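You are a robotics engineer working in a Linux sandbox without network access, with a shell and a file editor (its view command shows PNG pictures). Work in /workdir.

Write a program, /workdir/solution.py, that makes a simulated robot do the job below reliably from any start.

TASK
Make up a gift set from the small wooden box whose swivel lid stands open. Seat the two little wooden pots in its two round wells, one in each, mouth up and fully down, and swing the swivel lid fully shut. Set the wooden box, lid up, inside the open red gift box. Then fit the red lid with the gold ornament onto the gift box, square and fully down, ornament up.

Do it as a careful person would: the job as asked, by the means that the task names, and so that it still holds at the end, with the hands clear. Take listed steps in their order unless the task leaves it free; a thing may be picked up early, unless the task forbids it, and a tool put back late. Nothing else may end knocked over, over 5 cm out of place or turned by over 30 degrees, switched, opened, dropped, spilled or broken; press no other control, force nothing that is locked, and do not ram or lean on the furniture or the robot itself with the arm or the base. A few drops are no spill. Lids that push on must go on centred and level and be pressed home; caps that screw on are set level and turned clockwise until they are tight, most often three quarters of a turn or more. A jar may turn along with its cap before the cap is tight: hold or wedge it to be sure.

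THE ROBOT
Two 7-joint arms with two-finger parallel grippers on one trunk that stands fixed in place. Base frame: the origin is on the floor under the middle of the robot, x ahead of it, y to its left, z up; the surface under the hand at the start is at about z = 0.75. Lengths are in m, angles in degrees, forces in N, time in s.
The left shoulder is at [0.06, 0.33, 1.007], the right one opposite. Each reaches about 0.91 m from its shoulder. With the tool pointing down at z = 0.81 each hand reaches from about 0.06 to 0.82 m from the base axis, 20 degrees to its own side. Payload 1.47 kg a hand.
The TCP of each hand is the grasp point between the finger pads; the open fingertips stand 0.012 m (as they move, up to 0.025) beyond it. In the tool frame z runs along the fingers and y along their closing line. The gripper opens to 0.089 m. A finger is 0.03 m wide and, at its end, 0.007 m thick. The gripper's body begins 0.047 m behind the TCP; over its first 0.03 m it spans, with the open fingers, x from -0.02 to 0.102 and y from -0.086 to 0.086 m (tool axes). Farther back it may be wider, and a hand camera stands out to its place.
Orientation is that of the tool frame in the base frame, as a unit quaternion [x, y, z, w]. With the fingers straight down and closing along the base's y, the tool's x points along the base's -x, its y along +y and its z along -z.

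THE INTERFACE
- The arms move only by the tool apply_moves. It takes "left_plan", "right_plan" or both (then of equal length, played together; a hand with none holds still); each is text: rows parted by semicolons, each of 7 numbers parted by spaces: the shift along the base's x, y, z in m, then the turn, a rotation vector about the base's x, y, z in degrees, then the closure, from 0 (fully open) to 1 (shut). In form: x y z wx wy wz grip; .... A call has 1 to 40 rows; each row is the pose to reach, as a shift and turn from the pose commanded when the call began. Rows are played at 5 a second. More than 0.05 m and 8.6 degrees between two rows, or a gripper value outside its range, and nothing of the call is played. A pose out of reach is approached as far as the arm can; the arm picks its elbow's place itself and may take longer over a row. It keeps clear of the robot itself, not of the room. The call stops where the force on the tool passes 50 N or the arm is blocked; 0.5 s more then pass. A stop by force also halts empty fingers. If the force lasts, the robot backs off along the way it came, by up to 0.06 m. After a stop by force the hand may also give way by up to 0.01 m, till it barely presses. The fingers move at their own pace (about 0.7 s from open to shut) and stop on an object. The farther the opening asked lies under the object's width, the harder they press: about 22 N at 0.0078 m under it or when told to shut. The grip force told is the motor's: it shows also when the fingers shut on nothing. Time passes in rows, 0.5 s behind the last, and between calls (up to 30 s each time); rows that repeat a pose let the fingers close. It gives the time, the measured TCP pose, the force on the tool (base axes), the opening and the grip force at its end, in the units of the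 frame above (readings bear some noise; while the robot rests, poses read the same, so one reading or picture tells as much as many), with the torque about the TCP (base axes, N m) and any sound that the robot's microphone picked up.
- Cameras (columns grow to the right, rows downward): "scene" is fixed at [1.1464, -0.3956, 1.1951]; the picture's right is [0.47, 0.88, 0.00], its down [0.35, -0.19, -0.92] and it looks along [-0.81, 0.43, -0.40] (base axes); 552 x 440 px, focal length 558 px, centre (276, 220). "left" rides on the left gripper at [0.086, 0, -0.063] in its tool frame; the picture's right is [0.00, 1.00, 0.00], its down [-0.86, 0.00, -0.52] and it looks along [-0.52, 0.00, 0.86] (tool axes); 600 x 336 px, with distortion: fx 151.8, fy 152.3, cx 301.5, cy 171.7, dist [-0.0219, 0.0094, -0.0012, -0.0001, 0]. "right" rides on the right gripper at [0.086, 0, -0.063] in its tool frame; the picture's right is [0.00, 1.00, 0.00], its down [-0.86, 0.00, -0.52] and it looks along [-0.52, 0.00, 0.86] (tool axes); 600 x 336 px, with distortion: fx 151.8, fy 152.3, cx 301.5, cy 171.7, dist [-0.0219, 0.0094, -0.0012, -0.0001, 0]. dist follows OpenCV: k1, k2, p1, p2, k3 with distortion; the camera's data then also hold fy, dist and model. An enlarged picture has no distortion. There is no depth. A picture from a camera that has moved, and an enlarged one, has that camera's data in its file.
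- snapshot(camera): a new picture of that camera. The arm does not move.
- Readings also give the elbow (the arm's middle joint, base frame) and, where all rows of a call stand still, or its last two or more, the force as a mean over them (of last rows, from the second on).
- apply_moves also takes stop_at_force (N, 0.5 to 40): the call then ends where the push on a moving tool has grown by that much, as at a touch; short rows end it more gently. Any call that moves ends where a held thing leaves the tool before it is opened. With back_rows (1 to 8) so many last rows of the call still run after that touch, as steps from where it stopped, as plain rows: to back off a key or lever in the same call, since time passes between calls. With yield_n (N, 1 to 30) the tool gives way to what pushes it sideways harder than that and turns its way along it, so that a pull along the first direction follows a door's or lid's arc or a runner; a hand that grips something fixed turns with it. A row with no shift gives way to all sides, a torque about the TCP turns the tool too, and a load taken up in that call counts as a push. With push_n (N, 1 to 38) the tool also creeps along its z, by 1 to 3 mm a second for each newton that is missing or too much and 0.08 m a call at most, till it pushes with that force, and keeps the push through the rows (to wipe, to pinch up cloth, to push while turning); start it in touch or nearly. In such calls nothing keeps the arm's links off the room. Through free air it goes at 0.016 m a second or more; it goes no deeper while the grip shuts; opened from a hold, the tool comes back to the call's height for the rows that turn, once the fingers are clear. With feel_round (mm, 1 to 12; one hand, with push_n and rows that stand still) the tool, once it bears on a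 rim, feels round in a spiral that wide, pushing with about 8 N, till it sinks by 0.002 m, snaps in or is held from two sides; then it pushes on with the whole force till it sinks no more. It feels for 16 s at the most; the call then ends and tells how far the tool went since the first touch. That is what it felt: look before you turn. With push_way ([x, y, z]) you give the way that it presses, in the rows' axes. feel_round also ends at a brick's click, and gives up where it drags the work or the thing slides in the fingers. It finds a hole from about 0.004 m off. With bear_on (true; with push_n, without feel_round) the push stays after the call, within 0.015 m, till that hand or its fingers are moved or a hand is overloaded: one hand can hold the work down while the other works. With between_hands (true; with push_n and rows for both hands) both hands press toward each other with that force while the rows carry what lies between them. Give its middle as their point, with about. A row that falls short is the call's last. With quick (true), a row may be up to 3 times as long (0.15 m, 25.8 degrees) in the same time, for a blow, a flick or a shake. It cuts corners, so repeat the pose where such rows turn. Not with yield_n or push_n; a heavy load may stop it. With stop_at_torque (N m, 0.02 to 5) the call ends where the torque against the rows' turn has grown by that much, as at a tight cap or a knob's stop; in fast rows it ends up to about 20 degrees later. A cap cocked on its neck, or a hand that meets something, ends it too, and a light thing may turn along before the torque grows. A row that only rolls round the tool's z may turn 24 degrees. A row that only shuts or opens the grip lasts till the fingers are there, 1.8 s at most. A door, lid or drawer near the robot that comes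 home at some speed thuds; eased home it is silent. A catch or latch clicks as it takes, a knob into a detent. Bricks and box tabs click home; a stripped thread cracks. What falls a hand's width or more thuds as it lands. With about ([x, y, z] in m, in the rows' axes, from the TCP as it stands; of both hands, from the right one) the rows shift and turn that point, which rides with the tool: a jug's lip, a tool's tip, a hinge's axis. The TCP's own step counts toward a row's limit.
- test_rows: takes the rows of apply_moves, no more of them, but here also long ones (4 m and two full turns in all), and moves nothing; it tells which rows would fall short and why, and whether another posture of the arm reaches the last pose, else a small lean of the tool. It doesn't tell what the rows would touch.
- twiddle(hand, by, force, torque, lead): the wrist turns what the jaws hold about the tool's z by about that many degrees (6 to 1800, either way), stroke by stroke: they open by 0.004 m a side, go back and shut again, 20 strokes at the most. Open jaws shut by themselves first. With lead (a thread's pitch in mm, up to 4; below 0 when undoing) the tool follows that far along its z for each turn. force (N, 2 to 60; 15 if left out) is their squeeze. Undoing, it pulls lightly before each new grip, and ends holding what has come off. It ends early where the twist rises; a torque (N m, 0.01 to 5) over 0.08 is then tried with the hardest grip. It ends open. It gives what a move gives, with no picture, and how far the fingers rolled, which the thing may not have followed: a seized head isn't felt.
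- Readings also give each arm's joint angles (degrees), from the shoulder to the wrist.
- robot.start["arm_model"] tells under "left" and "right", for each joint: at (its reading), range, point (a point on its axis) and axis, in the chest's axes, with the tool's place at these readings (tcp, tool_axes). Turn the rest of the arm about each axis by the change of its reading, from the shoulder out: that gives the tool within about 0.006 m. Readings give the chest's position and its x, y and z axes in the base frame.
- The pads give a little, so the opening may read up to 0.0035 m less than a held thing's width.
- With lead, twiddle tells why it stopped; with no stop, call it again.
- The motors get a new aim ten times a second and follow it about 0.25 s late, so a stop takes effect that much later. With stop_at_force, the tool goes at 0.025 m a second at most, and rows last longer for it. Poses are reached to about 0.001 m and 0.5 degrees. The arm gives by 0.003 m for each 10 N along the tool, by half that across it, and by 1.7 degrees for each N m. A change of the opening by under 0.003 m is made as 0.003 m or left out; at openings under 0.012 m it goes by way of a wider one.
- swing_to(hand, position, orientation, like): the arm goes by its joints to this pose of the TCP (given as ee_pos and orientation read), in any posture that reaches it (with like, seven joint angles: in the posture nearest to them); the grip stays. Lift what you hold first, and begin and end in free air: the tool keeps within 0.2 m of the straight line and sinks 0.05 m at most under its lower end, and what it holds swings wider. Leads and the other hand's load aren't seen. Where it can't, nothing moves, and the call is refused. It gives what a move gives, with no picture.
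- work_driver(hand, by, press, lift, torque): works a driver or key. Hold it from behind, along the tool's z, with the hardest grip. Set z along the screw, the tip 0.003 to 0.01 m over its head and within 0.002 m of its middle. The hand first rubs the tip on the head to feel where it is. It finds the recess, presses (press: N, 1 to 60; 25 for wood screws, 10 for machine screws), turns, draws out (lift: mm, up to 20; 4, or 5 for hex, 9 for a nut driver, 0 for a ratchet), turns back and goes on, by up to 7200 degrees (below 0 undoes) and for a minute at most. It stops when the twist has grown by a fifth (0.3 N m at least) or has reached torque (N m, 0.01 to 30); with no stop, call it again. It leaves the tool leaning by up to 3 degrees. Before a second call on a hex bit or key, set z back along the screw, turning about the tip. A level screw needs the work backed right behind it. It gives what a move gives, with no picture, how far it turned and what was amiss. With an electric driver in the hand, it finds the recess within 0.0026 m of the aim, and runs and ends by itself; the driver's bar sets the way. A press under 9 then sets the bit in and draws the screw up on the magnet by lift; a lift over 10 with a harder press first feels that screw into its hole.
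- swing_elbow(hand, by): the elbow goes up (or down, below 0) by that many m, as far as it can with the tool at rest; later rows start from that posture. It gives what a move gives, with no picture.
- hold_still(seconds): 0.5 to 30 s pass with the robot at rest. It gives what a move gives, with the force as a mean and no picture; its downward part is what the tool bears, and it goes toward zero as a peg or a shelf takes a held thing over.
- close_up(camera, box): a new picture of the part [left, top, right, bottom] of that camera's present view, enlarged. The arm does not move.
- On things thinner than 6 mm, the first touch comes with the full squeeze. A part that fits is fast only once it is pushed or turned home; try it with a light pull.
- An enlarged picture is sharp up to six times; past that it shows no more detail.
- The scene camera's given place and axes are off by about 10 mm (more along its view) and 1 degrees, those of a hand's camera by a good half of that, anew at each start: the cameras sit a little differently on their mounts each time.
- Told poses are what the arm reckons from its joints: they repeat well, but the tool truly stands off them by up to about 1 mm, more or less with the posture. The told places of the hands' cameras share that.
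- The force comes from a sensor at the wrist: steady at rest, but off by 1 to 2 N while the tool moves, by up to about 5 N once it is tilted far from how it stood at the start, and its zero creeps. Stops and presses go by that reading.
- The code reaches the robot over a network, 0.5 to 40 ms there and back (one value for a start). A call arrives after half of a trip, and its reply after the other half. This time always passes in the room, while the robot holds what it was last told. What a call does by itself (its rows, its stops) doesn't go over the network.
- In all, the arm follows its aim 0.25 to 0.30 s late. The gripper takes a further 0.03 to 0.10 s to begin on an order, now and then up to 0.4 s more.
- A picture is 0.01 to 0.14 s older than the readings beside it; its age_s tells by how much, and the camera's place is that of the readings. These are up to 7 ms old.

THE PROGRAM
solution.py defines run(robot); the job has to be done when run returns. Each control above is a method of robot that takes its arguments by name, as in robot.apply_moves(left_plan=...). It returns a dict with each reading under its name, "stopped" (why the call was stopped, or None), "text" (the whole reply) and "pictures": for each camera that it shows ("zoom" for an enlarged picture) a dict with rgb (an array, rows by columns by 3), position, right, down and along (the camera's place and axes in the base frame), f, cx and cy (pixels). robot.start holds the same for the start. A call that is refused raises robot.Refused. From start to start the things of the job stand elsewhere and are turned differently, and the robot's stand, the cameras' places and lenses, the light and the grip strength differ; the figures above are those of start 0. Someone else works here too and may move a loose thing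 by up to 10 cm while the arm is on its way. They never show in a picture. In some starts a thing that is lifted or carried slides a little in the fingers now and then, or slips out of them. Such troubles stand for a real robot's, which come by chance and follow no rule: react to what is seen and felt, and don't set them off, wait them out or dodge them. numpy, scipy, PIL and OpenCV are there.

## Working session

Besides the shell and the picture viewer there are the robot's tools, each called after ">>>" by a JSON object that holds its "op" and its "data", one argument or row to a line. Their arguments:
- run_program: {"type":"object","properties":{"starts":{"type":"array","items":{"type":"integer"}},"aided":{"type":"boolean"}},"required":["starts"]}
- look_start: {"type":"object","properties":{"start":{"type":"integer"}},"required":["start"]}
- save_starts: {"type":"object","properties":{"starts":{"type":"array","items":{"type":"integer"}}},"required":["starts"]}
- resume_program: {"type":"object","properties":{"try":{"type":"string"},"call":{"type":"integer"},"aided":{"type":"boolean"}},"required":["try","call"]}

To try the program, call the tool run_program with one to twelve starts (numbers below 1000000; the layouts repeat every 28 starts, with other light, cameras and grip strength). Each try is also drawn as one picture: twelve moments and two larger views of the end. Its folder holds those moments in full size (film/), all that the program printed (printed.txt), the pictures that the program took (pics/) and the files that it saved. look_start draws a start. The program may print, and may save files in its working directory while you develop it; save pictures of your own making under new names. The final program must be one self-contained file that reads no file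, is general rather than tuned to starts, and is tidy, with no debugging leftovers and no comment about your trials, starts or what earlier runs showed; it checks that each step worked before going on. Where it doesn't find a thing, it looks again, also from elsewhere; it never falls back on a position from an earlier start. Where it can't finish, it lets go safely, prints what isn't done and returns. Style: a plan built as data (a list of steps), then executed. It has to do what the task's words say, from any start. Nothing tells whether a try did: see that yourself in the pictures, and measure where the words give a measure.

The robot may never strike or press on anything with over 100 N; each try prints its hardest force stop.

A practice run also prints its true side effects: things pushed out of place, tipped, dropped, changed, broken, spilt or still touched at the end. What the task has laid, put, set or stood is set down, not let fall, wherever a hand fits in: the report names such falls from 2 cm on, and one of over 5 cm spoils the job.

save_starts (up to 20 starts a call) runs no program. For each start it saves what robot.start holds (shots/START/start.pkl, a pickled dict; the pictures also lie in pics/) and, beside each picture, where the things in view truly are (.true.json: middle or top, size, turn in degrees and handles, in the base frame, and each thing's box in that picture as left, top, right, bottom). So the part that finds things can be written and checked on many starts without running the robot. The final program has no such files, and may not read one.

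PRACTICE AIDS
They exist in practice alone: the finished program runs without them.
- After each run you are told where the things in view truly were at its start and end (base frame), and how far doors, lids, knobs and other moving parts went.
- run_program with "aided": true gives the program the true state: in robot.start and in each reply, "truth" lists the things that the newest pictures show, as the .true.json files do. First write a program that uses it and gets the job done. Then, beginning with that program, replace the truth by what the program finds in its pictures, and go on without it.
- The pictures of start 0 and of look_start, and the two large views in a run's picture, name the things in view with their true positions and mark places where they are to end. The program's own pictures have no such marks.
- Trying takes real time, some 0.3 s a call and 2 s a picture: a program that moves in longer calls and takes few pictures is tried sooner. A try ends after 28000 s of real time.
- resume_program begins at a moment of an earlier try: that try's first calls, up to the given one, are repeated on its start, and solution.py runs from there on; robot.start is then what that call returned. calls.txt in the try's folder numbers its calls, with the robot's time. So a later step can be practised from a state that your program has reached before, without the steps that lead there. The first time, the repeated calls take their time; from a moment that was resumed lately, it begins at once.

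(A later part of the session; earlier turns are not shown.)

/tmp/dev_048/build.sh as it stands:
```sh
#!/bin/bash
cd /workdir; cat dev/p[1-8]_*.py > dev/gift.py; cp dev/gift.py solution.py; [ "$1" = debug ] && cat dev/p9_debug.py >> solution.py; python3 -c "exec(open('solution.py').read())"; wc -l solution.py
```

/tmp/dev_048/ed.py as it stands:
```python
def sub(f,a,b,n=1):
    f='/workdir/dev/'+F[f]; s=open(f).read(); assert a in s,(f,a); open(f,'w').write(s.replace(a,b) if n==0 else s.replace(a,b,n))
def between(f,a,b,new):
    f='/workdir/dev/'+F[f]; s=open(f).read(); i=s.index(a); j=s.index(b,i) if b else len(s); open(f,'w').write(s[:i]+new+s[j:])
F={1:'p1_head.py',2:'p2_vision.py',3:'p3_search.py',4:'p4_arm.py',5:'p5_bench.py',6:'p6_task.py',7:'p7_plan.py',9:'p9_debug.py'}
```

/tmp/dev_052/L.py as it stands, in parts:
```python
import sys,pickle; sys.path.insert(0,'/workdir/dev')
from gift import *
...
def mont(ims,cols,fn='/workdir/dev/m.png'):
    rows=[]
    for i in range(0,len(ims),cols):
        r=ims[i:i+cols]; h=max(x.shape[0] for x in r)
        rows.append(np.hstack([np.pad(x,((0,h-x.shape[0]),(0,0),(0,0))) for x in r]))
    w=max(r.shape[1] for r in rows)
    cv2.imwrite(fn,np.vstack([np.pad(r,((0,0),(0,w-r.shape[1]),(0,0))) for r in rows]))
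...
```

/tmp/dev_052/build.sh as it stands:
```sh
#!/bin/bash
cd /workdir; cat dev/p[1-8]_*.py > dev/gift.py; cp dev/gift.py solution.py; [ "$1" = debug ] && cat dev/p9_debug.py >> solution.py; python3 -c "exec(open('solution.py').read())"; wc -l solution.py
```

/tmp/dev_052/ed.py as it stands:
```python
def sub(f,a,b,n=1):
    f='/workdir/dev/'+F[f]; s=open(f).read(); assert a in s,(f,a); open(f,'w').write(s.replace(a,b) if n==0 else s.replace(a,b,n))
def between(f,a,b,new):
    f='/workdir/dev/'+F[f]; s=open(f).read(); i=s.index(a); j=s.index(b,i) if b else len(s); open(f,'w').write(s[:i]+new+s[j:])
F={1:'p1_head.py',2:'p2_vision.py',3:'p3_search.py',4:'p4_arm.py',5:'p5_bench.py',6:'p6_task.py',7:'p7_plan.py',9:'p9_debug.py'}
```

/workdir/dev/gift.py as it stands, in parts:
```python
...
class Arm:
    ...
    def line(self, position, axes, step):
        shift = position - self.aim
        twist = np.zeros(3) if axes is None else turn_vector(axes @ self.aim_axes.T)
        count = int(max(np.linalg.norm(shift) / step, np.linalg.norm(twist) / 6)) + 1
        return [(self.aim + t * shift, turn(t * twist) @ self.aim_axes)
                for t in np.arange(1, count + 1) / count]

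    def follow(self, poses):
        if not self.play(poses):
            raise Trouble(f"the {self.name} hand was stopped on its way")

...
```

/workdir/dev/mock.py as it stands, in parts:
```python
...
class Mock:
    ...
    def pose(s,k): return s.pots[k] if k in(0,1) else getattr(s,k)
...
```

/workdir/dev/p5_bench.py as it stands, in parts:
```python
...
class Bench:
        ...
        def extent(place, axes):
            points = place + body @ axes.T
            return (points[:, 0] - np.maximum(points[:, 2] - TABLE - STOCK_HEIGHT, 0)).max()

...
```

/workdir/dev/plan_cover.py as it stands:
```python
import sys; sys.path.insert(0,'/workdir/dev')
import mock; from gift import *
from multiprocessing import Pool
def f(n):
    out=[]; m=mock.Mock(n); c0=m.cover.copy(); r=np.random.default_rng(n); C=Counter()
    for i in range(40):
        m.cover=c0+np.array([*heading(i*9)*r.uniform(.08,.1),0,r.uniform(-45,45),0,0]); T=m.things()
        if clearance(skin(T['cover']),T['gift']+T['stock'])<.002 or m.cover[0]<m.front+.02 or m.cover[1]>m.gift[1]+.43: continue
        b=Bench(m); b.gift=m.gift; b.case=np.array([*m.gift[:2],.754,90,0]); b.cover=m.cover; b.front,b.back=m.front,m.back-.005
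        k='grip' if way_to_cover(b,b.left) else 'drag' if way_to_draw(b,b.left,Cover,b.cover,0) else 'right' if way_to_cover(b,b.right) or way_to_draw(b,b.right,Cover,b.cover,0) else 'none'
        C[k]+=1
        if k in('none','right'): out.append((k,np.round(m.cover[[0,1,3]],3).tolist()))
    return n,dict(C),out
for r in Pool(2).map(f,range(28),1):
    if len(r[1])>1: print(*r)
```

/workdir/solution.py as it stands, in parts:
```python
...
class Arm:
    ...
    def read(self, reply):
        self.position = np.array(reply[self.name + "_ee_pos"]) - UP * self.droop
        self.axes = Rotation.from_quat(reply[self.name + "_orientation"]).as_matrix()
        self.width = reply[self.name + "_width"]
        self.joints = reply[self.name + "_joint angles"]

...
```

>>> {"op": "run_program", "data": {
  "starts": [112,24,4],
  "aided": true
}}

```text
start 112: the program ran to its end; ended at 127 s after 88 calls; force stops 0; side effects: none; picture: runs/060_start112/film.png
truly, at the start (base frame, m): wooden pot middle [0.471, -0.08, 0.758], turned 67.0 degrees; pin end well top [0.557, -0.254, 0.752], turned 66.0 degrees; wooden pot middle [0.593, -0.143, 0.758], turned 8.0 degrees; free end well top [0.575, -0.212, 0.752], turned 66.0 degrees; swivel lid middle [0.523, -0.306, 0.78], turned to 120.0 degrees (shut 0.0, open 135.0); filled wooden box middle [0.566, -0.233, 0.763], turned 66.0 degrees; red gift box top [0.62, -0.02, 0.753], turned 90.0 degrees; red gift box lid middle [0.651, 0.239, 0.777], turned 45.0 degrees; wrapped parcel middle [0.816, -0.337, 0.868], turned 93.0 degrees; wrapped parcel middle [0.815, -0.338, 0.834], turned 93.0 degrees; wrapped parcel middle [0.813, -0.338, 0.801], turned 92.0 degrees; wrapped parcel middle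 [0.81, -0.234, 0.834], turned 92.0 degrees; red gift box middle [0.62, -0.02, 0.77], turned 90.0 degrees; wrapped parcel middle [0.809, -0.233, 0.801], turned 91.0 degrees; wrapped parcel middle [0.811, -0.338, 0.767], turned 93.0 degrees; wrapped parcel middle [0.807, -0.233, 0.767], turned 92.0 degrees
truly, at the end (base frame, m): wooden pot middle [0.471, -0.08, 0.758], turned 67.0 degrees; pin end well top [0.557, -0.254, 0.752], turned 66.0 degrees; wooden pot middle [0.593, -0.143, 0.758], turned 8.0 degrees; free end well top [0.575, -0.212, 0.752], turned 66.0 degrees; swivel lid middle [0.523, -0.306, 0.78], turned to 120.0 degrees (shut 0.0, open 135.0); filled wooden box middle [0.566, -0.233, 0.763], turned 66.0 degrees; red gift box top [0.62, -0.02, 0.753], turned 90.0 degrees; red gift box lid middle [0.62, -0.02, 0.783], turned 90.0 degrees; cut sheet of wrapping foil middle [0.53, -0.8, 0.75], its own corners [[0.624, -0.875, 0.751], [0.616, -0.715, 0.751], [0.436, -0.725, 0.75], [0.445, -0.884, 0.75]], 100% lying open
truly, parts that move: swivel lid turns from 0 (shut) to 135 (open) degrees: 120 at the start, 120 to 120 on the way, 120 at the end
stood at [0.75165413 0.27575293 0.88022839]
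The gift set is made up.
cpu 9

start 24: the program ran to its end; ended at 127 s after 85 calls; force stops 0; side effects: none; picture: runs/060_start24/film.png
truly, at the start (base frame, m): wooden pot middle [0.503, -0.317, 0.758], turned 54.0 degrees; pin end well top [0.547, -0.234, 0.752], turned 9.0 degrees; wooden pot middle [0.408, -0.248, 0.758], turned 80.0 degrees; free end well top [0.592, -0.227, 0.752], turned 9.0 degrees; swivel lid middle [0.485, -0.234, 0.78], turned to 120.0 degrees (shut 0.0, open 135.0); filled wooden box middle [0.569, -0.231, 0.763], turned 9.0 degrees; red gift box top [0.57, 0.03, 0.753], turned 90.0 degrees; red gift box lid middle [0.575, 0.327, 0.777], turned 96.0 degrees; red gift box middle [0.57, 0.03, 0.77], turned 90.0 degrees; wrapped parcel middle [0.766, -0.287, 0.868], turned 93.0 degrees; wrapped parcel middle [0.765, -0.288, 0.834], turned 93.0 degrees; wrapped parcel middle [0.76, -0.184, 0.834], turned 92.0 degrees; wrapped parcel middle [0.763, -0.288, 0.801], turned 92.0 degrees
truly, at the end (base frame, m): wooden pot middle [0.503, -0.317, 0.758], turned 54.0 degrees; pin end well top [0.547, -0.234, 0.752], turned 9.0 degrees; wooden pot middle [0.408, -0.248, 0.758], turned 80.0 degrees; free end well top [0.592, -0.227, 0.752], turned 9.0 degrees; swivel lid middle [0.485, -0.234, 0.78], turned to 120.0 degrees (shut 0.0, open 135.0); filled wooden box middle [0.569, -0.231, 0.763], turned 9.0 degrees; red gift box top [0.57, 0.03, 0.753], turned 90.0 degrees; red gift box lid middle [0.57, 0.03, 0.783], turned 90.0 degrees; cut sheet of wrapping foil middle [0.48, -0.75, 0.75], its own corners [[0.574, -0.825, 0.751], [0.566, -0.665, 0.751], [0.386, -0.675, 0.75], [0.395, -0.834, 0.75]],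 100% lying open
truly, parts that move: swivel lid turns from 0 (shut) to 135 (open) degrees: 120 at the start, 120 to 120 on the way, 120 at the end
stood at [0.70880506 0.32882247 0.88039656]
The gift set is made up.
cpu 8

start 4: the program ran to its end; ended at 127 s after 85 calls; force stops 0; side effects: none; picture: runs/060_start4/film.png
truly, at the start (base frame, m): wooden pot middle [0.591, -0.366, 0.758], turned 20.0 degrees; pin end well top [0.631, -0.176, 0.752], turned -96.0 degrees; wooden pot middle [0.454, -0.099, 0.758], turned 176.0 degrees; free end well top [0.627, -0.221, 0.752], turned -96.0 degrees; swivel lid middle [0.648, -0.116, 0.78], turned to 120.0 degrees (shut 0.0, open 135.0); filled wooden box middle [0.629, -0.199, 0.763], turned -96.0 degrees; red gift box top [0.57, 0.03, 0.753], turned 90.0 degrees; red gift box lid middle [0.537, 0.375, 0.777], turned -112.0 degrees; red gift box middle [0.57, 0.03, 0.77], turned 90.0 degrees; wrapped parcel middle [0.763, 0.142, 0.801], turned 89.0 degrees; wrapped parcel middle [0.766, -0.287, 0.868], turned 93.0 degrees; wrapped parcel middle [0.76, 0.035, 0.801], turned 91.0 degrees; wrapped parcel middle [0.765, -0.288, 0.834], turned 93.0 degrees; wrapped parcel middle [0.761, 0.14, 0.767], turned 89.0 degrees; wrapped parcel middle [0.763, -0.288, 0.801], turned 92.0 degrees; wrapped parcel middle [0.76, 0.033, 0.767], turned 90.0 degrees
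truly, at the end (base frame, m): wooden pot middle [0.591, -0.366, 0.758], turned 20.0 degrees; pin end well top [0.631, -0.176, 0.752], turned -96.0 degrees; wooden pot middle [0.454, -0.099, 0.758], turned 176.0 degrees; free end well top [0.627, -0.221, 0.752], turned -96.0 degrees; swivel lid middle [0.648, -0.116, 0.78], turned to 120.0 degrees (shut 0.0, open 135.0); filled wooden box middle [0.629, -0.199, 0.763], turned -96.0 degrees; red gift box top [0.57, 0.03, 0.753], turned 90.0 degrees; red gift box lid middle [0.57, 0.029, 0.783], turned -90.0 degrees; cut sheet of wrapping foil middle [0.48, -0.75, 0.75], its own corners [[0.574, -0.825, 0.751], [0.566, -0.665, 0.751], [0.386, -0.675, 0.75], [0.395, -0.834, 0.75]], 100% lying open
truly, parts that move: swivel lid turns from 0 (shut) to 135 (open) degrees: 120 at the start, 120 to 120 on the way, 120 at the end
stood at [0.68627345 0.32920419 0.87906   ]
The gift set is made up.
cpu 8
```

```bash
cd /workdir; for s in 112 24 4; do grep -E "drag>f|take_along>(pinch|desc|feel)|T red gift box lid" runs/060_start$s/trace.txt | cut -c1-150; echo; done
```

```text
      T red gift box lid (0.651, 0.239, 0.777) 45.0 0 None rel 
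      T red gift box lid (0.599, 0.231, 0.777) 48.0 0 None rel 
      T red gift box lid (0.753, 0.277, 0.777) 34.0 0 None rel 
56 78.8 fit_cover>reach_for>draw_out>take_along>descend>feel [0.7356, 0.2744, 0.8175] yaw 180.0 w 0.0374 j3/7 -21.9 19.0
57 79.9 fit_cover>reach_for>draw_out>take_along>pinch>set_opening [0.7357, 0.2745, 0.8177] yaw 180.0 w 0.0231 j3/7 -21.9 19.0
61 85.9 fit_cover>reach_for>draw_out>take_along>feel [0.6155, 0.2752, 0.8177] yaw -179.9 w 0.0231 j3/7 -22.7 15.2 stopped in row 5 (left hand): the fo
      T red gift box lid (0.633, 0.276, 0.777) 34.0 0 None rel 
      T red gift box lid (0.622, 0.01, 0.842) 90.0 0 None rel [-1.8 -0.8 37.2]
      T red gift box lid (0.62, -0.02, 0.783) 90.0 0 None rel 

      T red gift box lid (0.575, 0.327, 0.777) 96.0 0 None rel 
      T red gift box lid (0.708, 0.329, 0.777) 63.0 0 None rel 
54 79.8 fit_cover>reach_for>draw_out>take_along>descend>feel [0.6895, 0.3281, 0.817] yaw -180.0 w 0.0381 j3/7 0.6 -0.6
55 81.2 fit_cover>reach_for>draw_out>take_along>pinch>set_opening [0.6897, 0.3282, 0.8173] yaw 179.8 w 0.0232 j3/7 0.6 -0.5
59 87.2 fit_cover>reach_for>draw_out>take_along>feel [0.5697, 0.3283, 0.8173] yaw -180.0 w 0.0232 j3/7 0.6 -0.4 stopped in row 4 (left hand): the forc
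      T red gift box lid (0.588, 0.328, 0.777) 63.0 0 None rel 
      T red gift box lid (0.587, 0.328, 0.777) 63.0 0 None rel 
      T red gift box lid (0.569, 0.063, 0.842) 90.0 0 None rel [ 0.1  0.5 37.8]
      T red gift box lid (0.57, 0.03, 0.783) 90.0 0 None rel 

      T red gift box lid (0.537, 0.375, 0.777) -112.0 0 None rel 
      T red gift box lid (0.686, 0.33, 0.777) -145.0 0 None rel 
54 80.2 fit_cover>reach_for>draw_out>take_along>descend>feel [0.6718, 0.3295, 0.8168] yaw -179.9 w 0.0384 j3/7 1.7 -1.5
55 81.4 fit_cover>reach_for>draw_out>take_along>pinch>set_opening [0.6715, 0.3303, 0.8169] yaw -180.0 w 0.0239 j3/7 1.8 -1.4
59 87.0 fit_cover>reach_for>draw_out>take_along>feel [0.5722, 0.3297, 0.817] yaw -180.0 w 0.0239 j3/7 1.8 -1.1 stopped in row 5 (left hand): the force
      T red gift box lid (0.587, 0.33, 0.777) -145.0 0 None rel 
      T red gift box lid (0.57, 0.063, 0.841) -90.0 0 None rel [ 0.5  0.1 37.8]
      T red gift box lid (0.57, 0.029, 0.783) -90.0 0 None rel 
```

```bash
cd /workdir; dev/build.sh; python3 dev/plan_cover.py; (time HARD=1 timeout 560 python3 dev/mock.py move:cover 0 28) 2>&1 | cut -c1-260 | grep -v -E " ok \['[0-9]+ moved cover'\]" | tail -20
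```

```text
2027 solution.py
0 {'drag': 7, 'grip': 22} []
5 {'drag': 3, 'grip': 12} []
24 {'drag': 6, 'grip': 34} []
move:cover 27 clean of 28 
24 ok ['111 moved cover', '120 LOAD HIT stock'] []


real	6m22.141s
user	12m0.526s
sys	0m3.270s
```

```bash
cd /workdir; cat > dev/lint.py <<'E'
import ast,builtins,re
s=open('/workdir/solution.py').read(); t=ast.parse(s)
print('long',[i+1 for i,l in enumerate(s.split('\n')) if len(l)>100])
loads={n.id for n in ast.walk(t) if isinstance(n,ast.Name) and isinstance(n.ctx,ast.Load)}|{n.attr for n in ast.walk(t) if isinstance(n,ast.Attribute)}
defs={n.name for n in ast.walk(t) if isinstance(n,(ast.FunctionDef,ast.ClassDef))}|{n.id for n in ast.walk(t) if isinstance(n,ast.Name) and isinstance(n.ctx,ast.Store)}|{(a.asname or a.name) for n in ast.walk(t) if isinstance(n,(ast.Import,ast.ImportFrom)) for a in n.names}
args={a.arg for a in ast.walk(t) if isinstance(a,ast.arg)}|{n.name for n in ast.walk(t) if isinstance(n,ast.ExceptHandler)}
print('unused',sorted(defs-loads)); print('undefined',sorted({n.id for n in ast.walk(t) if isinstance(n,ast.Name)}-defs-args-set(dir(builtins))))
print([l.strip() for l in s.split('\n') if re.search(r'open\(|truth|pickle|imwrite|trial|debug',l)])
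E
python3 dev/lint.py
```

```text
long []
unused ['_', '__init__', 'run']
undefined []
['def is_open(spot):']
```

```bash
cd /workdir; python3 - <<'E'
import sys; sys.path.insert(0,'dev')
from ed import *
between(5,"        limit = max(self.back - 0.012, extent(*pose(0))","    def lookouts",'''        limit = max(self.back - 0.012, extent(*pose(1)))
        count = int(max(np.linalg.norm(position - start) / 0.03, abs(spin) / 7.2,
                        np.linalg.norm(lean) / 2)) + 1
        first, *rest = [(place - (max(extent(place, axes) - limit, 0), 0, 0), axes)
                        for place, axes in map(pose, np.arange(count + 1) / count)]
        arm.follow(arm.line(*first, step=0.02) + rest)

''')
E
dev/build.sh; python3 dev/lint.py; HARD=1 python3 dev/mock.py move:cover 24 25 | cut -c1-200; (time timeout 520 python3 dev/mock.py none 0 28) 2>&1 | cut -c1-260 | tail
```

```text
2027 solution.py
long []
unused ['_', '__init__', 'run']
undefined []
['def is_open(spot):']
move:cover 1 clean of 1 
none 28 clean of 28 

real	6m6.577s
user	11m31.510s
sys	0m3.436s
```

```bash
cd /workdir; cp solution.py /tmp/final_061.py; mkdir -p /tmp/dev_061; cp dev/p*.py /tmp/dev_061; tail -12 solution.py
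```

```text
                          lambda: step.survey(bench, ready_arm(bench, step.hand)))
        attempts[step.title] += 3 * bool(trouble)
        surveyed = None if trouble else step.survey


def run(robot):
    bench = Bench(robot)
    undone = execute(bench, PLAN)
    for arm in (bench.left, bench.right):
        attempt(bench, f"withdraw the {arm.name} hand", arm.park)
    print("Not done: " + "; ".join(step.title for step in undone) if undone
          else "The gift set is made up.")
```

>>> {"op": "run_program", "data": {
  "starts": [116,117,118,119,120,121,122,123,124,125,126,127]
}}

```text
start 116: the program ran to its end; ended at 245 s after 155 calls; force stops 0; side effects: none; picture: runs/061_start116/film.png
truly, at the start (base frame, m): wooden pot middle [0.591, -0.366, 0.758], turned 20.0 degrees; pin end well top [0.631, -0.176, 0.752], turned -96.0 degrees; wooden pot middle [0.454, -0.099, 0.758], turned 176.0 degrees; free end well top [0.627, -0.222, 0.752], turned -96.0 degrees; swivel lid middle [0.648, -0.117, 0.78], turned to 120.0 degrees (shut 0.0, open 135.0); filled wooden box middle [0.629, -0.199, 0.763], turned -96.0 degrees; red gift box top [0.57, 0.03, 0.753], turned 90.0 degrees; red gift box lid middle [0.537, 0.375, 0.777], turned -112.0 degrees; red gift box middle [0.57, 0.03, 0.77], turned 90.0 degrees; wrapped parcel middle [0.766, -0.288, 0.868], turned 93.0 degrees; wrapped parcel middle [0.765, -0.288, 0.834], turned 93.0 degrees; wrapped parcel middle [0.763, -0.288, 0.801], turned 92.0 degrees; wrapped parcel middle [0.761, -0.288, 0.767], turned 93.0 degrees; wrapped parcel middle [0.759, -0.184, 0.834], turned 92.0 degrees; wrapped parcel middle [0.763, 0.142, 0.801], turned 89.0 degrees;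 wrapped parcel middle [0.82, -0.284, 0.834], turned 92.0 degrees
truly, at the end (base frame, m): pin end well top [0.569, 0.054, 0.756], turned -90.0 degrees; free end well top [0.569, 0.008, 0.756], turned -90.0 degrees; swivel lid middle [0.569, 0.031, 0.784], turned to 0.0 degrees (shut 0.0, open 135.0); filled wooden box middle [0.569, 0.031, 0.767], turned -90.0 degrees; red gift box top [0.57, 0.03, 0.753], turned 90.0 degrees; red gift box lid middle [0.569, 0.03, 0.783], turned -90.0 degrees; cut sheet of wrapping foil middle [0.48, -0.75, 0.75], its own corners [[0.574, -0.825, 0.751], [0.566, -0.665, 0.751], [0.386, -0.675, 0.75], [0.394, -0.835, 0.75]], 100% lying open
truly, parts that move: swivel lid turns from 0 (shut) to 135 (open) degrees: 120 at the start, -0 to 120.5 on the way, 0 at the end; swivel lid turns from 0 (shut) to 135 (open) degrees: 120 at the start, 120 to 120 on the way, 120 at the end; swivel lid turns from 0 (shut) to 135 (open) degrees: 0 at the start, 0 to 0 on the way, 0 at the end
The gift set is made up.

start 117: the program ran to its end; ended at 256 s after 164 calls; force stops 0; side effects: none; picture: runs/061_start117/film.png
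truly, at the start (base frame, m): wooden pot middle [0.53, -0.279, 0.758], turned 114.0 degrees; pin end well top [0.677, -0.206, 0.752], turned -73.0 degrees; wooden pot middle [0.619, -0.366, 0.758], turned -7.0 degrees; free end well top [0.69, -0.25, 0.752], turned -73.0 degrees; swivel lid middle [0.669, -0.144, 0.78], turned to 120.0 degrees (shut 0.0, open 135.0); filled wooden box middle [0.683, -0.228, 0.763], turned -73.0 degrees; red gift box top [0.62, 0.03, 0.753], turned 90.0 degrees; red gift box lid middle [0.666, 0.224, 0.777], turned -178.0 degrees; red gift box middle [0.62, 0.03, 0.77], turned 90.0 degrees; wrapped parcel middle [0.816, -0.287, 0.868], turned 93.0 degrees; wrapped parcel middle [0.815, -0.288, 0.834], turned 93.0 degrees
truly, at the end (base frame, m): pin end well top [0.62, 0.053, 0.756], turned -90.0 degrees; free end well top [0.62, 0.008, 0.756], turned -90.0 degrees; swivel lid middle [0.62, 0.031, 0.784], turned to 0.0 degrees (shut 0.0, open 135.0); filled wooden box middle [0.62, 0.031, 0.767], turned -90.0 degrees; red gift box top [0.621, 0.03, 0.753], turned 90.0 degrees; red gift box lid middle [0.621, 0.029, 0.783], turned -90.0 degrees; cut sheet of wrapping foil middle [0.53, -0.75, 0.75], its own corners [[0.624, -0.825, 0.751], [0.616, -0.665, 0.751], [0.436, -0.675, 0.75], [0.445, -0.834, 0.75]], 100% lying open
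truly, parts that move: swivel lid turns from 0 (shut) to 135 (open) degrees: 120 at the start, -0 to 120 on the way, 0 at the end; swivel lid turns from 0 (shut) to 135 (open) degrees: 120 at the start, 120 to 120 on the way, 120 at the end; swivel lid turns from 0 (shut) to 135 (open) degrees: 0 at the start, 0 to 0 on the way, 0 at the end
fit the red lid on the gift box: the fingers did not close on the red lid
The gift set is made up.

start 118: the program ran to its end; ended at 210 s after 134 calls; force stops 0; side effects: none; picture: runs/061_start118/film.png
truly, at the start (base frame, m): wooden pot middle [0.538, -0.164, 0.758], turned 0.0 degrees; pin end well top [0.673, -0.187, 0.752], turned 133.0 degrees; wooden pot middle [0.611, -0.322, 0.758], turned 13.0 degrees; free end well top [0.642, -0.153, 0.752], turned 133.0 degrees; swivel lid middle [0.707, -0.238, 0.78], turned to 120.0 degrees (shut 0.0, open 135.0); filled wooden box middle [0.657, -0.17, 0.763], turned 133.0 degrees; red gift box top [0.67, 0.08, 0.753], turned 90.0 degrees; red gift box lid middle [0.56, 0.307, 0.777], turned 161.0 degrees; wrapped parcel middle [0.866, -0.237, 0.868], turned 93.0 degrees; wrapped parcel middle [0.865, -0.238, 0.834], turned 93.0 degrees; red gift box middle [0.67, 0.08, 0.77], turned 90.0 degrees; wrapped parcel middle [0.863, -0.238, 0.801], turned 92.0 degrees; wrapped parcel middle [0.859, -0.134, 0.834], turned 92.0 degrees; wrapped parcel middle [0.861, -0.238, 0.767], turned 93.0 degrees; wrapped parcel middle [0.859, -0.133, 0.801], turned 91.0 degrees
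truly, at the end (base frame, m): pin end well top [0.654, 0.047, 0.756], turned 90.0 degrees; free end well top [0.654, 0.093, 0.756], turned 90.0 degrees; swivel lid middle [0.654, 0.07, 0.784], turned to 0.1 degrees (shut 0.0, open 135.0); filled wooden box middle [0.654, 0.07, 0.767], turned 90.0 degrees; red gift box top [0.67, 0.08, 0.753], turned 90.0 degrees; red gift box lid middle [0.669, 0.08, 0.783], turned 90.0 degrees; cut sheet of wrapping foil middle [0.58, -0.7, 0.75], its own corners [[0.674, -0.775, 0.751], [0.666, -0.615, 0.751], [0.486, -0.625, 0.75], [0.495, -0.784, 0.75]], 100% lying open
truly, parts that move: swivel lid turns from 0 (shut) to 135 (open) degrees: 120 at the start, -0 to 120 on the way, 0.1 at the end
The gift set is made up.

start 119: the program ran to its end; ended at 209 s after 132 calls; force stops 0; side effects: none; picture: runs/061_start119/film.png
truly, at the start (base frame, m): wooden pot middle [0.554, -0.436, 0.758], turned -146.0 degrees; pin end well top [0.446, -0.324, 0.752], turned -1.0 degrees; wooden pot middle [0.495, -0.159, 0.758], turned -78.0 degrees; free end well top [0.492, -0.324, 0.752], turned -1.0 degrees; swivel lid middle [0.385, -0.313, 0.78], turned to 120.0 degrees (shut 0.0, open 135.0); filled wooden box middle [0.469, -0.324, 0.763], turned -1.0 degrees; red gift box top [0.62, 0.03, 0.753], turned 90.0 degrees; red gift box lid middle [0.52, 0.291, 0.777], turned 180.0 degrees; red gift box middle [0.62, 0.03, 0.77], turned 90.0 degrees; wrapped parcel middle [0.816, -0.288, 0.868], turned 93.0 degrees; wrapped parcel middle [0.815, -0.288, 0.834], turned 93.0 degrees
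truly, at the end (base frame, m): pin end well top [0.62, 0.008, 0.756], turned 89.0 degrees; free end well top [0.62, 0.054, 0.756], turned 89.0 degrees; swivel lid middle [0.62, 0.031, 0.784], turned to 0.1 degrees (shut 0.0, open 135.0); filled wooden box middle [0.62, 0.031, 0.767], turned 89.0 degrees; red gift box top [0.62, 0.03, 0.753], turned 90.0 degrees; red gift box lid middle [0.619, 0.03, 0.783], turned 90.0 degrees; cut sheet of wrapping foil middle [0.53, -0.75, 0.75], its own corners [[0.624, -0.825, 0.751], [0.616, -0.665, 0.751], [0.436, -0.675, 0.75], [0.444, -0.835, 0.75]], 100% lying open
truly, parts that move: swivel lid turns from 0 (shut) to 135 (open) degrees: 120 at the start, 0 to 120.2 on the way, 0.1 at the end; swivel lid turns from 0 (shut) to 135 (open) degrees: 120 at the start, 120 to 120 on the way, 120 at the end; swivel lid turns from 0 (shut) to 135 (open) degrees: 0 at the start, 0 to 0 on the way, 0 at the end
The gift set is made up.

start 120: the program ran to its end; ended at 295 s after 172 calls; force stops 0; side effects: none; picture: runs/061_start120/film.png
truly, at the start (base frame, m): wooden pot middle [0.486, -0.28, 0.758], turned -52.0 degrees; pin end well top [0.6, -0.356, 0.752], turned 48.0 degrees; wooden pot middle [0.577, -0.087, 0.758], turned 0.0 degrees; free end well top [0.63, -0.322, 0.752], turned 48.0 degrees; swivel lid middle [0.552, -0.395, 0.78], turned to 120.0 degrees (shut 0.0, open 135.0); filled wooden box middle [0.615, -0.339, 0.763], turned 48.0 degrees; red gift box top [0.62, 0.03, 0.753], turned 90.0 degrees; red gift box lid middle [0.607, 0.4, 0.777], turned 5.0 degrees; red gift box middle [0.62, 0.03, 0.77], turned 90.0 degrees; cut sheet of wrapping foil middle [0.53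, -0.75, 0.75], its own corners [[0.624, -0.825, 0.751], [0.616, -0.665, 0.751], [0.436, -0.675, 0.75], [0.445, -0.834, 0.75]], 100% lying open; wrapped parcel middle [0.816, -0.287, 0.868], turned 93.0 degrees; wrapped parcel middle [0.815, -0.288, 0.834], turned 93.0 degrees; wrapped parcel middle [0.813, -0.288, 0.801], turned 92.0 degrees; swivel lid middle [0.874, -0.53, 0.866], turned to 0.0 degrees (shut 0.0, open 135.0)
truly, at the end (base frame, m): pin end well top [0.62, 0.008, 0.756], turned 90.0 degrees; free end well top [0.62, 0.053, 0.756], turned 90.0 degrees; swivel lid middle [0.62, 0.03, 0.784], turned to 0.0 degrees (shut 0.0, open 135.0); filled wooden box middle [0.62, 0.03, 0.767], turned 90.0 degrees; red gift box top [0.62, 0.03, 0.753], turned 90.0 degrees; red gift box lid middle [0.621, 0.03, 0.783], turned -90.0 degrees; cut sheet of wrapping foil middle [0.53, -0.75, 0.75], its own corners [[0.624, -0.825, 0.751], [0.616, -0.665, 0.751], [0.436, -0.675, 0.75], [0.445, -0.834, 0.75]], 100% lying open
truly, parts that move: swivel lid turns from 0 (shut) to 135 (open) degrees: 120 at the start, 120 to 120 on the way, 120 at the end; swivel lid turns from 0 (shut) to 135 (open) degrees: 0 at the start, 0 to 0 on the way, 0 at the end; swivel lid turns from 0 (shut) to 135 (open) degrees: 120 at the start, 0 to 120.8 on the way, 0 at the end
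seat a pot in the well by the pin: the fingers did not close on the pot
The gift set is made up.

start 121: the program ran to its end; ended at 275 s after 165 calls; force stops 0; side effects: none; picture: runs/061_start121/film.png
truly, at the start (base frame, m): wooden pot middle [0.565, -0.041, 0.758], turned -22.0 degrees; pin end well top [0.692, -0.3, 0.752], turned -109.0 degrees; wooden pot middle [0.49, -0.275, 0.758], turned -10.0 degrees; free end well top [0.678, -0.343, 0.752], turned -109.0 degrees; swivel lid middle [0.721, -0.245, 0.78], turned to 120.0 degrees (shut 0.0, open 135.0); filled wooden box middle [0.685, -0.322, 0.763], turned -109.0 degrees; red gift box top [0.67, 0.08, 0.753], turned 90.0 degrees; red gift box lid middle [0.574, 0.348, 0.777], turned 175.0 degrees; red gift box middle [0.67, 0.08, 0.77], turned 90.0 degrees
truly, at the end (base frame, m): pin end well top [0.652, 0.093, 0.756], turned -90.0 degrees; free end well top [0.652, 0.047, 0.756], turned -90.0 degrees; swivel lid middle [0.652, 0.07, 0.784], turned to 0.0 degrees (shut 0.0, open 135.0); filled wooden box middle [0.652, 0.07, 0.767], turned -90.0 degrees; red gift box top [0.668, 0.08, 0.753], turned 90.0 degrees; red gift box lid middle [0.667, 0.08, 0.783], turned 90.0 degrees; cut sheet of wrapping foil middle [0.58, -0.7, 0.75], its own corners [[0.674, -0.775, 0.751], [0.666, -0.615, 0.751], [0.486, -0.625, 0.75], [0.495, -0.784, 0.75]], 100% lying open
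truly, parts that move: swivel lid turns from 0 (shut) to 135 (open) degrees: 120 at the start, -0 to 120.2 on the way, 0 at the end; swivel lid turns from 0 (shut) to 135 (open) degrees: 1.5 at the start, 1.5 to 1.5 on the way, 1.5 at the end; swivel lid turns from 0 (shut) to 135 (open) degrees: 0 at the start, 0 to 0 on the way, 0 at the end; swivel lid turns from 0 (shut) to 135 (open) degrees: -0 at the start, -0 to -0 on the way, -0 at the end
set the wooden box in the gift box: the wooden box slipped out of the fingers
The gift set is made up.

start 122: the program ran to its end; ended at 232 s after 149 calls; force stops 0; side effects: none; picture: runs/061_start122/film.png
truly, at the start (base frame, m): wooden pot middle [0.539, -0.359, 0.758], turned 81.0 degrees; pin end well top [0.651, -0.219, 0.752], turned 35.0 degrees; wooden pot middle [0.514, -0.101, 0.758], turned 150.0 degrees; free end well top [0.689, -0.193, 0.752], turned 35.0 degrees; swivel lid middle [0.596, -0.246, 0.78], turned to 120.0 degrees (shut 0.0, open 135.0); filled wooden box middle [0.67, -0.206, 0.763], turned 35.0 degrees; red gift box top [0.62, 0.03, 0.753], turned 90.0 degrees; red gift box lid middle [0.509, 0.329, 0.777], turned 159.0 degrees; red gift box middle [0.62, 0.03, 0.77], turned 90.0 degrees; wrapped parcel middle [0.816, -0.287, 0.868], turned 93.0 degrees; wrapped parcel middle [0.81, 0.035, 0.801], turned 91.0 degrees; wrapped parcel middle [0.815, -0.288, 0.834], turned 93.0 degrees; wrapped parcel middle [0.813, 0.142, 0.801], turned 89.0 degrees; wrapped parcel middle [0.806, -0.081, 0.834], turned 92.0 degrees
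truly, at the end (base frame, m): pin end well top [0.62, 0.008, 0.756], turned 90.0 degrees; free end well top [0.62, 0.054, 0.756], turned 90.0 degrees; swivel lid middle [0.62, 0.031, 0.784], turned to 0.0 degrees (shut 0.0, open 135.0); filled wooden box middle [0.62, 0.031, 0.767], turned 90.0 degrees; red gift box top [0.62, 0.03, 0.753], turned 90.0 degrees; red gift box lid middle [0.619, 0.03, 0.783], turned 90.0 degrees; cut sheet of wrapping foil middle [0.53, -0.75, 0.75], its own corners [[0.624, -0.825, 0.751], [0.616, -0.665, 0.751], [0.436, -0.675, 0.75], [0.445, -0.834, 0.75]], 100% lying open
truly, parts that move: swivel lid turns from 0 (shut) to 135 (open) degrees: 120 at the start, -0 to 120.5 on the way, 0 at the end; swivel lid turns from 0 (shut) to 135 (open) degrees: 120 at the start, 120 to 120 on the way, 120 at the end; swivel lid turns from 0 (shut) to 135 (open) degrees: 0 at the start, 0 to 0 on the way, 0 at the end
The gift set is made up.

start 123: the program ran to its end; ended at 221 s after 149 calls; force stops 0; side effects: none; picture: runs/061_start123/film.png
truly, at the start (base frame, m): wooden pot middle [0.558, -0.329, 0.758], turned 37.0 degrees; pin end well top [0.651, -0.15, 0.752], turned 90.0 degrees; wooden pot middle [0.502, -0.295, 0.758], turned 100.0 degrees; free end well top [0.651, -0.104, 0.752], turned 90.0 degrees; swivel lid middle [0.641, -0.211, 0.78], turned to 120.0 degrees (shut 0.0, open 135.0); filled wooden box middle [0.651, -0.127, 0.763], turned 90.0 degrees; red gift box top [0.62, 0.03, 0.753], turned 90.0 degrees; red gift box lid middle [0.601, 0.258, 0.777], turned 77.0 degrees; red gift box middle [0.62, 0.03, 0.77], turned 90.0 degrees; wrapped parcel middle [0.813, 0.142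, 0.801], turned 89.0 degrees; wrapped parcel middle [0.81, 0.035, 0.801], turned 91.0 degrees; wrapped parcel middle [0.806, -0.081, 0.834], turned 92.0 degrees; wrapped parcel middle [0.811, 0.14, 0.767], turned 89.0 degrees; wrapped parcel middle [0.81, 0.033, 0.767], turned 90.0 degrees; wrapped parcel middle [0.806, -0.08, 0.801], turned 92.0 degrees
truly, at the end (base frame, m): pin end well top [0.623, 0.004, 0.756], turned 90.0 degrees; free end well top [0.623, 0.05, 0.756], turned 90.0 degrees; swivel lid middle [0.623, 0.027, 0.784], turned to 0.1 degrees (shut 0.0, open 135.0); filled wooden box middle [0.623, 0.027, 0.767], turned 90.0 degrees; red gift box top [0.623, 0.028, 0.753], turned 90.0 degrees; red gift box lid middle [0.623, 0.028, 0.783], turned 90.0 degrees; cut sheet of wrapping foil middle [0.53, -0.75, 0.75], its own corners [[0.624, -0.825, 0.751], [0.616, -0.665, 0.751], [0.436, -0.675, 0.75], [0.445, -0.834, 0.75]], 100% lying open
truly, parts that move: swivel lid turns from 0 (shut) to 135 (open) degrees: 120 at the start, -0 to 120.5 on the way, 0.1 at the end; swivel lid turns from 0 (shut) to 135 (open) degrees: 120 at the start, 120 to 120 on the way, 120 at the end; swivel lid turns from 0 (shut) to 135 (open) degrees: 0 at the start, 0 to 0 on the way, 0 at the end
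The gift set is made up.

start 124: the program ran to its end; ended at 223 s after 143 calls; force stops 0; side effects: none; picture: runs/061_start124/film.png
truly, at the start (base frame, m): wooden pot middle [0.411, -0.333, 0.758], turned 20.0 degrees; pin end well top [0.558, -0.244, 0.752], turned 98.0 degrees; wooden pot middle [0.448, -0.28, 0.758], turned -6.0 degrees; free end well top [0.552, -0.199, 0.752], turned 98.0 degrees; swivel lid middle [0.557, -0.306, 0.78], turned to 120.0 degrees (shut 0.0, open 135.0); filled wooden box middle [0.555, -0.222, 0.763], turned 98.0 degrees; red gift box top [0.57, 0.08, 0.753], turned 90.0 degrees; red gift box lid middle [0.525, 0.334, 0.777], turned -13.0 degrees; red gift box middle [0.57, 0.08, 0.77], turned 90.0 degrees; wrapped parcel middle [0.766, -0.237, 0.868], turned 93.0 degrees; wrapped parcel middle [0.765, -0.238, 0.834], turned 93.0 degrees; wrapped parcel middle [0.763, -0.238, 0.801], turned 92.0 degrees; wrapped parcel middle [0.759, -0.134, 0.834], turned 92.0 degrees; wrapped parcel middle [0.761, -0.238, 0.767], turned 93.0 degrees; wrapped parcel middle [0.756, -0.031, 0.834], turned 92.0 degrees; wrapped parcel middle [0.759, -0.133, 0.801], turned 91.0 degrees
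truly, at the end (base frame, m): pin end well top [0.575, 0.058, 0.756], turned 91.0 degrees; free end well top [0.574, 0.103, 0.756], turned 91.0 degrees; swivel lid middle [0.574, 0.08, 0.784], turned to 0.0 degrees (shut 0.0, open 135.0); filled wooden box middle [0.574, 0.08, 0.767], turned 91.0 degrees; red gift box top [0.574, 0.078, 0.753], turned 90.0 degrees; red gift box lid middle [0.575, 0.078, 0.783], turned -90.0 degrees; cut sheet of wrapping foil middle [0.48, -0.7, 0.75], its own corners [[0.574, -0.775, 0.751], [0.566, -0.615, 0.751], [0.386, -0.625, 0.75], [0.395, -0.784, 0.75]], 100% lying open
truly, parts that move: swivel lid turns from 0 (shut) to 135 (open) degrees: 120 at the start, -0 to 120.2 on the way, 0 at the end; swivel lid turns from 0 (shut) to 135 (open) degrees: 120 at the start, 120 to 120 on the way, 120 at the end; swivel lid turns from 0 (shut) to 135 (open) degrees: 0 at the start, 0 to 0 on the way, 0 at the end; swivel lid turns from 0 (shut) to 135 (open) degrees: -0 at the start, -0 to -0 on the way, -0 at the end
The gift set is made up.

start 125: the program ran to its end; ended at 233 s after 150 calls; force stops 0; side effects: none; picture: runs/061_start125/film.png
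truly, at the start (base frame, m): wooden pot middle [0.552, -0.395, 0.758], turned 123.0 degrees; pin end well top [0.583, -0.333, 0.752], turned 2.0 degrees; wooden pot middle [0.486, -0.332, 0.758], turned -29.0 degrees; free end well top [0.629, -0.332, 0.752], turned 2.0 degrees; swivel lid middle [0.522, -0.325, 0.78], turned to 120.0 degrees (shut 0.0, open 135.0); filled wooden box middle [0.606, -0.333, 0.763], turned 2.0 degrees; red gift box top [0.57, -0.02, 0.753], turned 90.0 degrees; red gift box lid middle [0.541, 0.245, 0.777], turned 127.0 degrees; red gift box middle [0.57, -0.02, 0.77], turned 90.0 degrees; wrapped parcel middle [0.763, 0.092, 0.801], turned 89.0 degrees; wrapped parcel middle [0.76, -0.015, 0.801], turned 91.0 degrees; wrapped parcel middle [0.761, 0.09, 0.767], turned 89.0 degrees; wrapped parcel middle [0.76, -0.017, 0.767], turned 90.0 degrees; wrapped parcel middle [0.756, -0.131, 0.834], turned 92.0 degrees; wrapped parcel middle [0.756, -0.13, 0.801], turned 92.0 degrees; wrapped parcel middle [0.817, 0.086, 0.801], turned 89.0 degrees
truly, at the end (base frame, m): pin end well top [0.57, -0.043, 0.756], turned 91.0 degrees; free end well top [0.57, 0.003, 0.756], turned 91.0 degrees; swivel lid middle [0.57, -0.02, 0.784], turned to 0.0 degrees (shut 0.0, open 135.0); filled wooden box middle [0.57, -0.02, 0.767], turned 91.0 degrees; red gift box top [0.57, -0.02, 0.753], turned 90.0 degrees; red gift box lid middle [0.57, -0.02, 0.783], turned 90.0 degrees; cut sheet of wrapping foil middle [0.48, -0.8, 0.75], its own corners [[0.574, -0.875, 0.751], [0.566, -0.715, 0.751], [0.386, -0.725, 0.75], [0.395, -0.884, 0.75]], 100% lying open
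truly, parts that move: swivel lid turns from 0 (shut) to 135 (open) degrees: 120 at the start, -0 to 120.5 on the way, 0 at the end
The gift set is made up.

start 126: the program ran to its end; ended at 212 s after 133 calls; force stops 0; side effects: none; picture: runs/061_start126/film.png
truly, at the start (base frame, m): wooden pot middle [0.537, -0.47, 0.758], turned 12.0 degrees; pin end well top [0.453, -0.208, 0.752], turned 83.0 degrees; wooden pot middle [0.45, -0.009, 0.758], turned -19.0 degrees; free end well top [0.459, -0.163, 0.752], turned 83.0 degrees; swivel lid middle [0.436, -0.268, 0.78], turned to 120.0 degrees (shut 0.0, open 135.0); filled wooden box middle [0.456, -0.186, 0.763], turned 83.0 degrees; red gift box top [0.62, -0.02, 0.753], turned 90.0 degrees; red gift box lid middle [0.51, 0.312, 0.777], turned -15.0 degrees; red gift box middle [0.62, -0.02, 0.77], turned 90.0 degrees; wrapped parcel middle [0.813, 0.092, 0.801], turned 89.0 degrees; wrapped parcel middle [0.81, -0.015, 0.801], turned 91.0 degrees; wrapped parcel middle [0.811, 0.09, 0.767], turned 89.0 degrees; wrapped parcel middle [0.81, -0.017, 0.767], turned 90.0 degrees
truly, at the end (base frame, m): pin end well top [0.62, -0.042, 0.756], turned 90.0 degrees; free end well top [0.62, 0.003, 0.756], turned 90.0 degrees; swivel lid middle [0.62, -0.019, 0.784], turned to 0.0 degrees (shut 0.0, open 135.0); filled wooden box middle [0.62, -0.019, 0.767], turned 90.0 degrees; red gift box top [0.62, -0.02, 0.753], turned 90.0 degrees; red gift box lid middle [0.62, -0.021, 0.783], turned -90.0 degrees; cut sheet of wrapping foil middle [0.53, -0.8, 0.75], its own corners [[0.624, -0.875, 0.751], [0.616, -0.715, 0.751], [0.436, -0.725, 0.75], [0.445, -0.884, 0.75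]], 100% lying open
truly, parts that move: swivel lid turns from 0 (shut) to 135 (open) degrees: 120 at the start, -0 to 120 on the way, 0 at the end; swivel lid turns from 0 (shut) to 135 (open) degrees: 120 at the start, 120 to 120 on the way, 120 at the end; swivel lid turns from 0 (shut) to 135 (open) degrees: 0 at the start, 0 to 0 on the way, 0 at the end
The gift set is made up.

start 127: the program ran to its end; ended at 209 s after 136 calls; force stops 0; side effects: none; picture: runs/061_start127/film.png
truly, at the start (base frame, m): wooden pot middle [0.661, -0.486, 0.758], turned -163.0 degrees; pin end well top [0.61, -0.204, 0.752], turned 92.0 degrees; wooden pot middle [0.523, -0.335, 0.758], turned 135.0 degrees; free end well top [0.608, -0.158, 0.752], turned 92.0 degrees; swivel lid middle [0.602, -0.265, 0.78], turned to 120.0 degrees (shut 0.0, open 135.0); filled wooden box middle [0.609, -0.181, 0.763], turned 92.0 degrees; red gift box top [0.67, -0.02, 0.753], turned 90.0 degrees; red gift box lid middle [0.605, 0.239, 0.777], turned -125.0 degrees; red gift box middle [0.67, -0.02, 0.77], turned 90.0 degrees
truly, at the end (base frame, m): pin end well top [0.669, -0.042, 0.756], turned 90.0 degrees; free end well top [0.67, 0.004, 0.756], turned 90.0 degrees; swivel lid middle [0.669, -0.019, 0.784], turned to 0.1 degrees (shut 0.0, open 135.0); filled wooden box middle [0.669, -0.019, 0.767], turned 90.0 degrees; red gift box top [0.67, -0.02, 0.753], turned 90.0 degrees; red gift box lid middle [0.669, -0.02, 0.783], turned -90.0 degrees
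truly, parts that move: swivel lid turns from 0 (shut) to 135 (open) degrees: 120 at the start, -0 to 120 on the way, 0.1 at the end; swivel lid turns from 0 (shut) to 135 (open) degrees: 120 at the start, 120 to 120 on the way, 120 at the end; swivel lid turns from 0 (shut) to 135 (open) degrees: 0 at the start, 0 to 0 on the way, 0 at the end; swivel lid turns from 0 (shut) to 135 (open) degrees: 0 at the start, 0 to 0 on the way, 0 at the end
The gift set is made up.
```

```bash
cd /workdir; sed -n 60,64p runs/061_start116/calls.txt | cut -c1-200; grep -c push_n runs/061_start116/calls.txt; cat > dev/endview.py <<'E'
import sys,glob,re; sys.path.insert(0,'/workdir/dev')
from L import *
ims=[]
for d in sorted(glob.glob(f'/workdir/runs/{sys.argv[1]}_start*')):
    C=open(d+'/calls.txt').read().split('\n')
    n=[int(re.match(r'\s*(\d+)',l).group(1)) for l in C if re.search(r'push_n\D{1,4}5',l)][0]
    z=[f for f in sorted(glob.glob(d+'/pics/*_zoom.png')) if int(f.split('/')[-1][:3])<n][-1]
    a=cv2.imread(z); a=cv2.resize(a,None,fx=170/a.shape[0],fy=170/a.shape[0],interpolation=cv2.INTER_AREA); w=a.shape[1]; a=a[:,max(w//2-115,0):w//2+115]
    b=cv2.imread(sorted(glob.glob(d+'/film/[0-9]*.png'))[-1]); h,w=b.shape[:2]; b=b[int(h*.45):,int(w*.35):int(w*.9)]; b=cv2.resize(b,(230,170),interpolation=cv2.INTER_AREA)
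    cv2.putText(a,d.split('start')[1],(3,14),0,.5,(0,255,255),1); ims+=[a,b]
mont(ims,6)
E
python3 dev/endview.py 061
```

```text
60 101.5 s apply_moves
61 101.5 s close_up
62 104.0 s apply_moves
63 104.0 s close_up
64 104.8 s apply_moves
0Traceback (most recent call last):
  File "/workdir/dev/endview.py", line 6, in <module>
    n=[int(re.match(r'\s*(\d+)',l).group(1)) for l in C if re.search(r'push_n\D{1,4}5',l)][0]
      ~~~~~~~~~~~~~~~~~~~~~~~~~~~~~~~~~~~~~~~~~~~~~~~~~~~~~~~~~~~~~~~~~~~~~~~~~~~~~~~~~~~~^^^
IndexError: list index out of range
```

```bash
cd /workdir; python3 - <<'E'
s=open('dev/endview.py').read()
a=s.index("    C=open"); b=s.index("    a=cv2.imread")
s=s[:a]+'''    num=lambda f:int(f.split('/')[-1][:3])
    n=min(num(f) for f in glob.glob(d+'/pics/*_left.png') if num(f)>0); k=5
    if 'wooden box slipped' in open(d+'/printed.txt').read(): n=min(num(f) for f in glob.glob(d+'/pics/*_right.png') if num(f)>60); k=3
    z=[f for f in sorted(glob.glob(d+'/pics/*_zoom.png')) if num(f)<n][-k]
'''+s[b:]
open('dev/endview.py','w').write(s)
E
python3 dev/endview.py 061; cmp solution.py /tmp/final_061.py && echo same
```

```text
same
```

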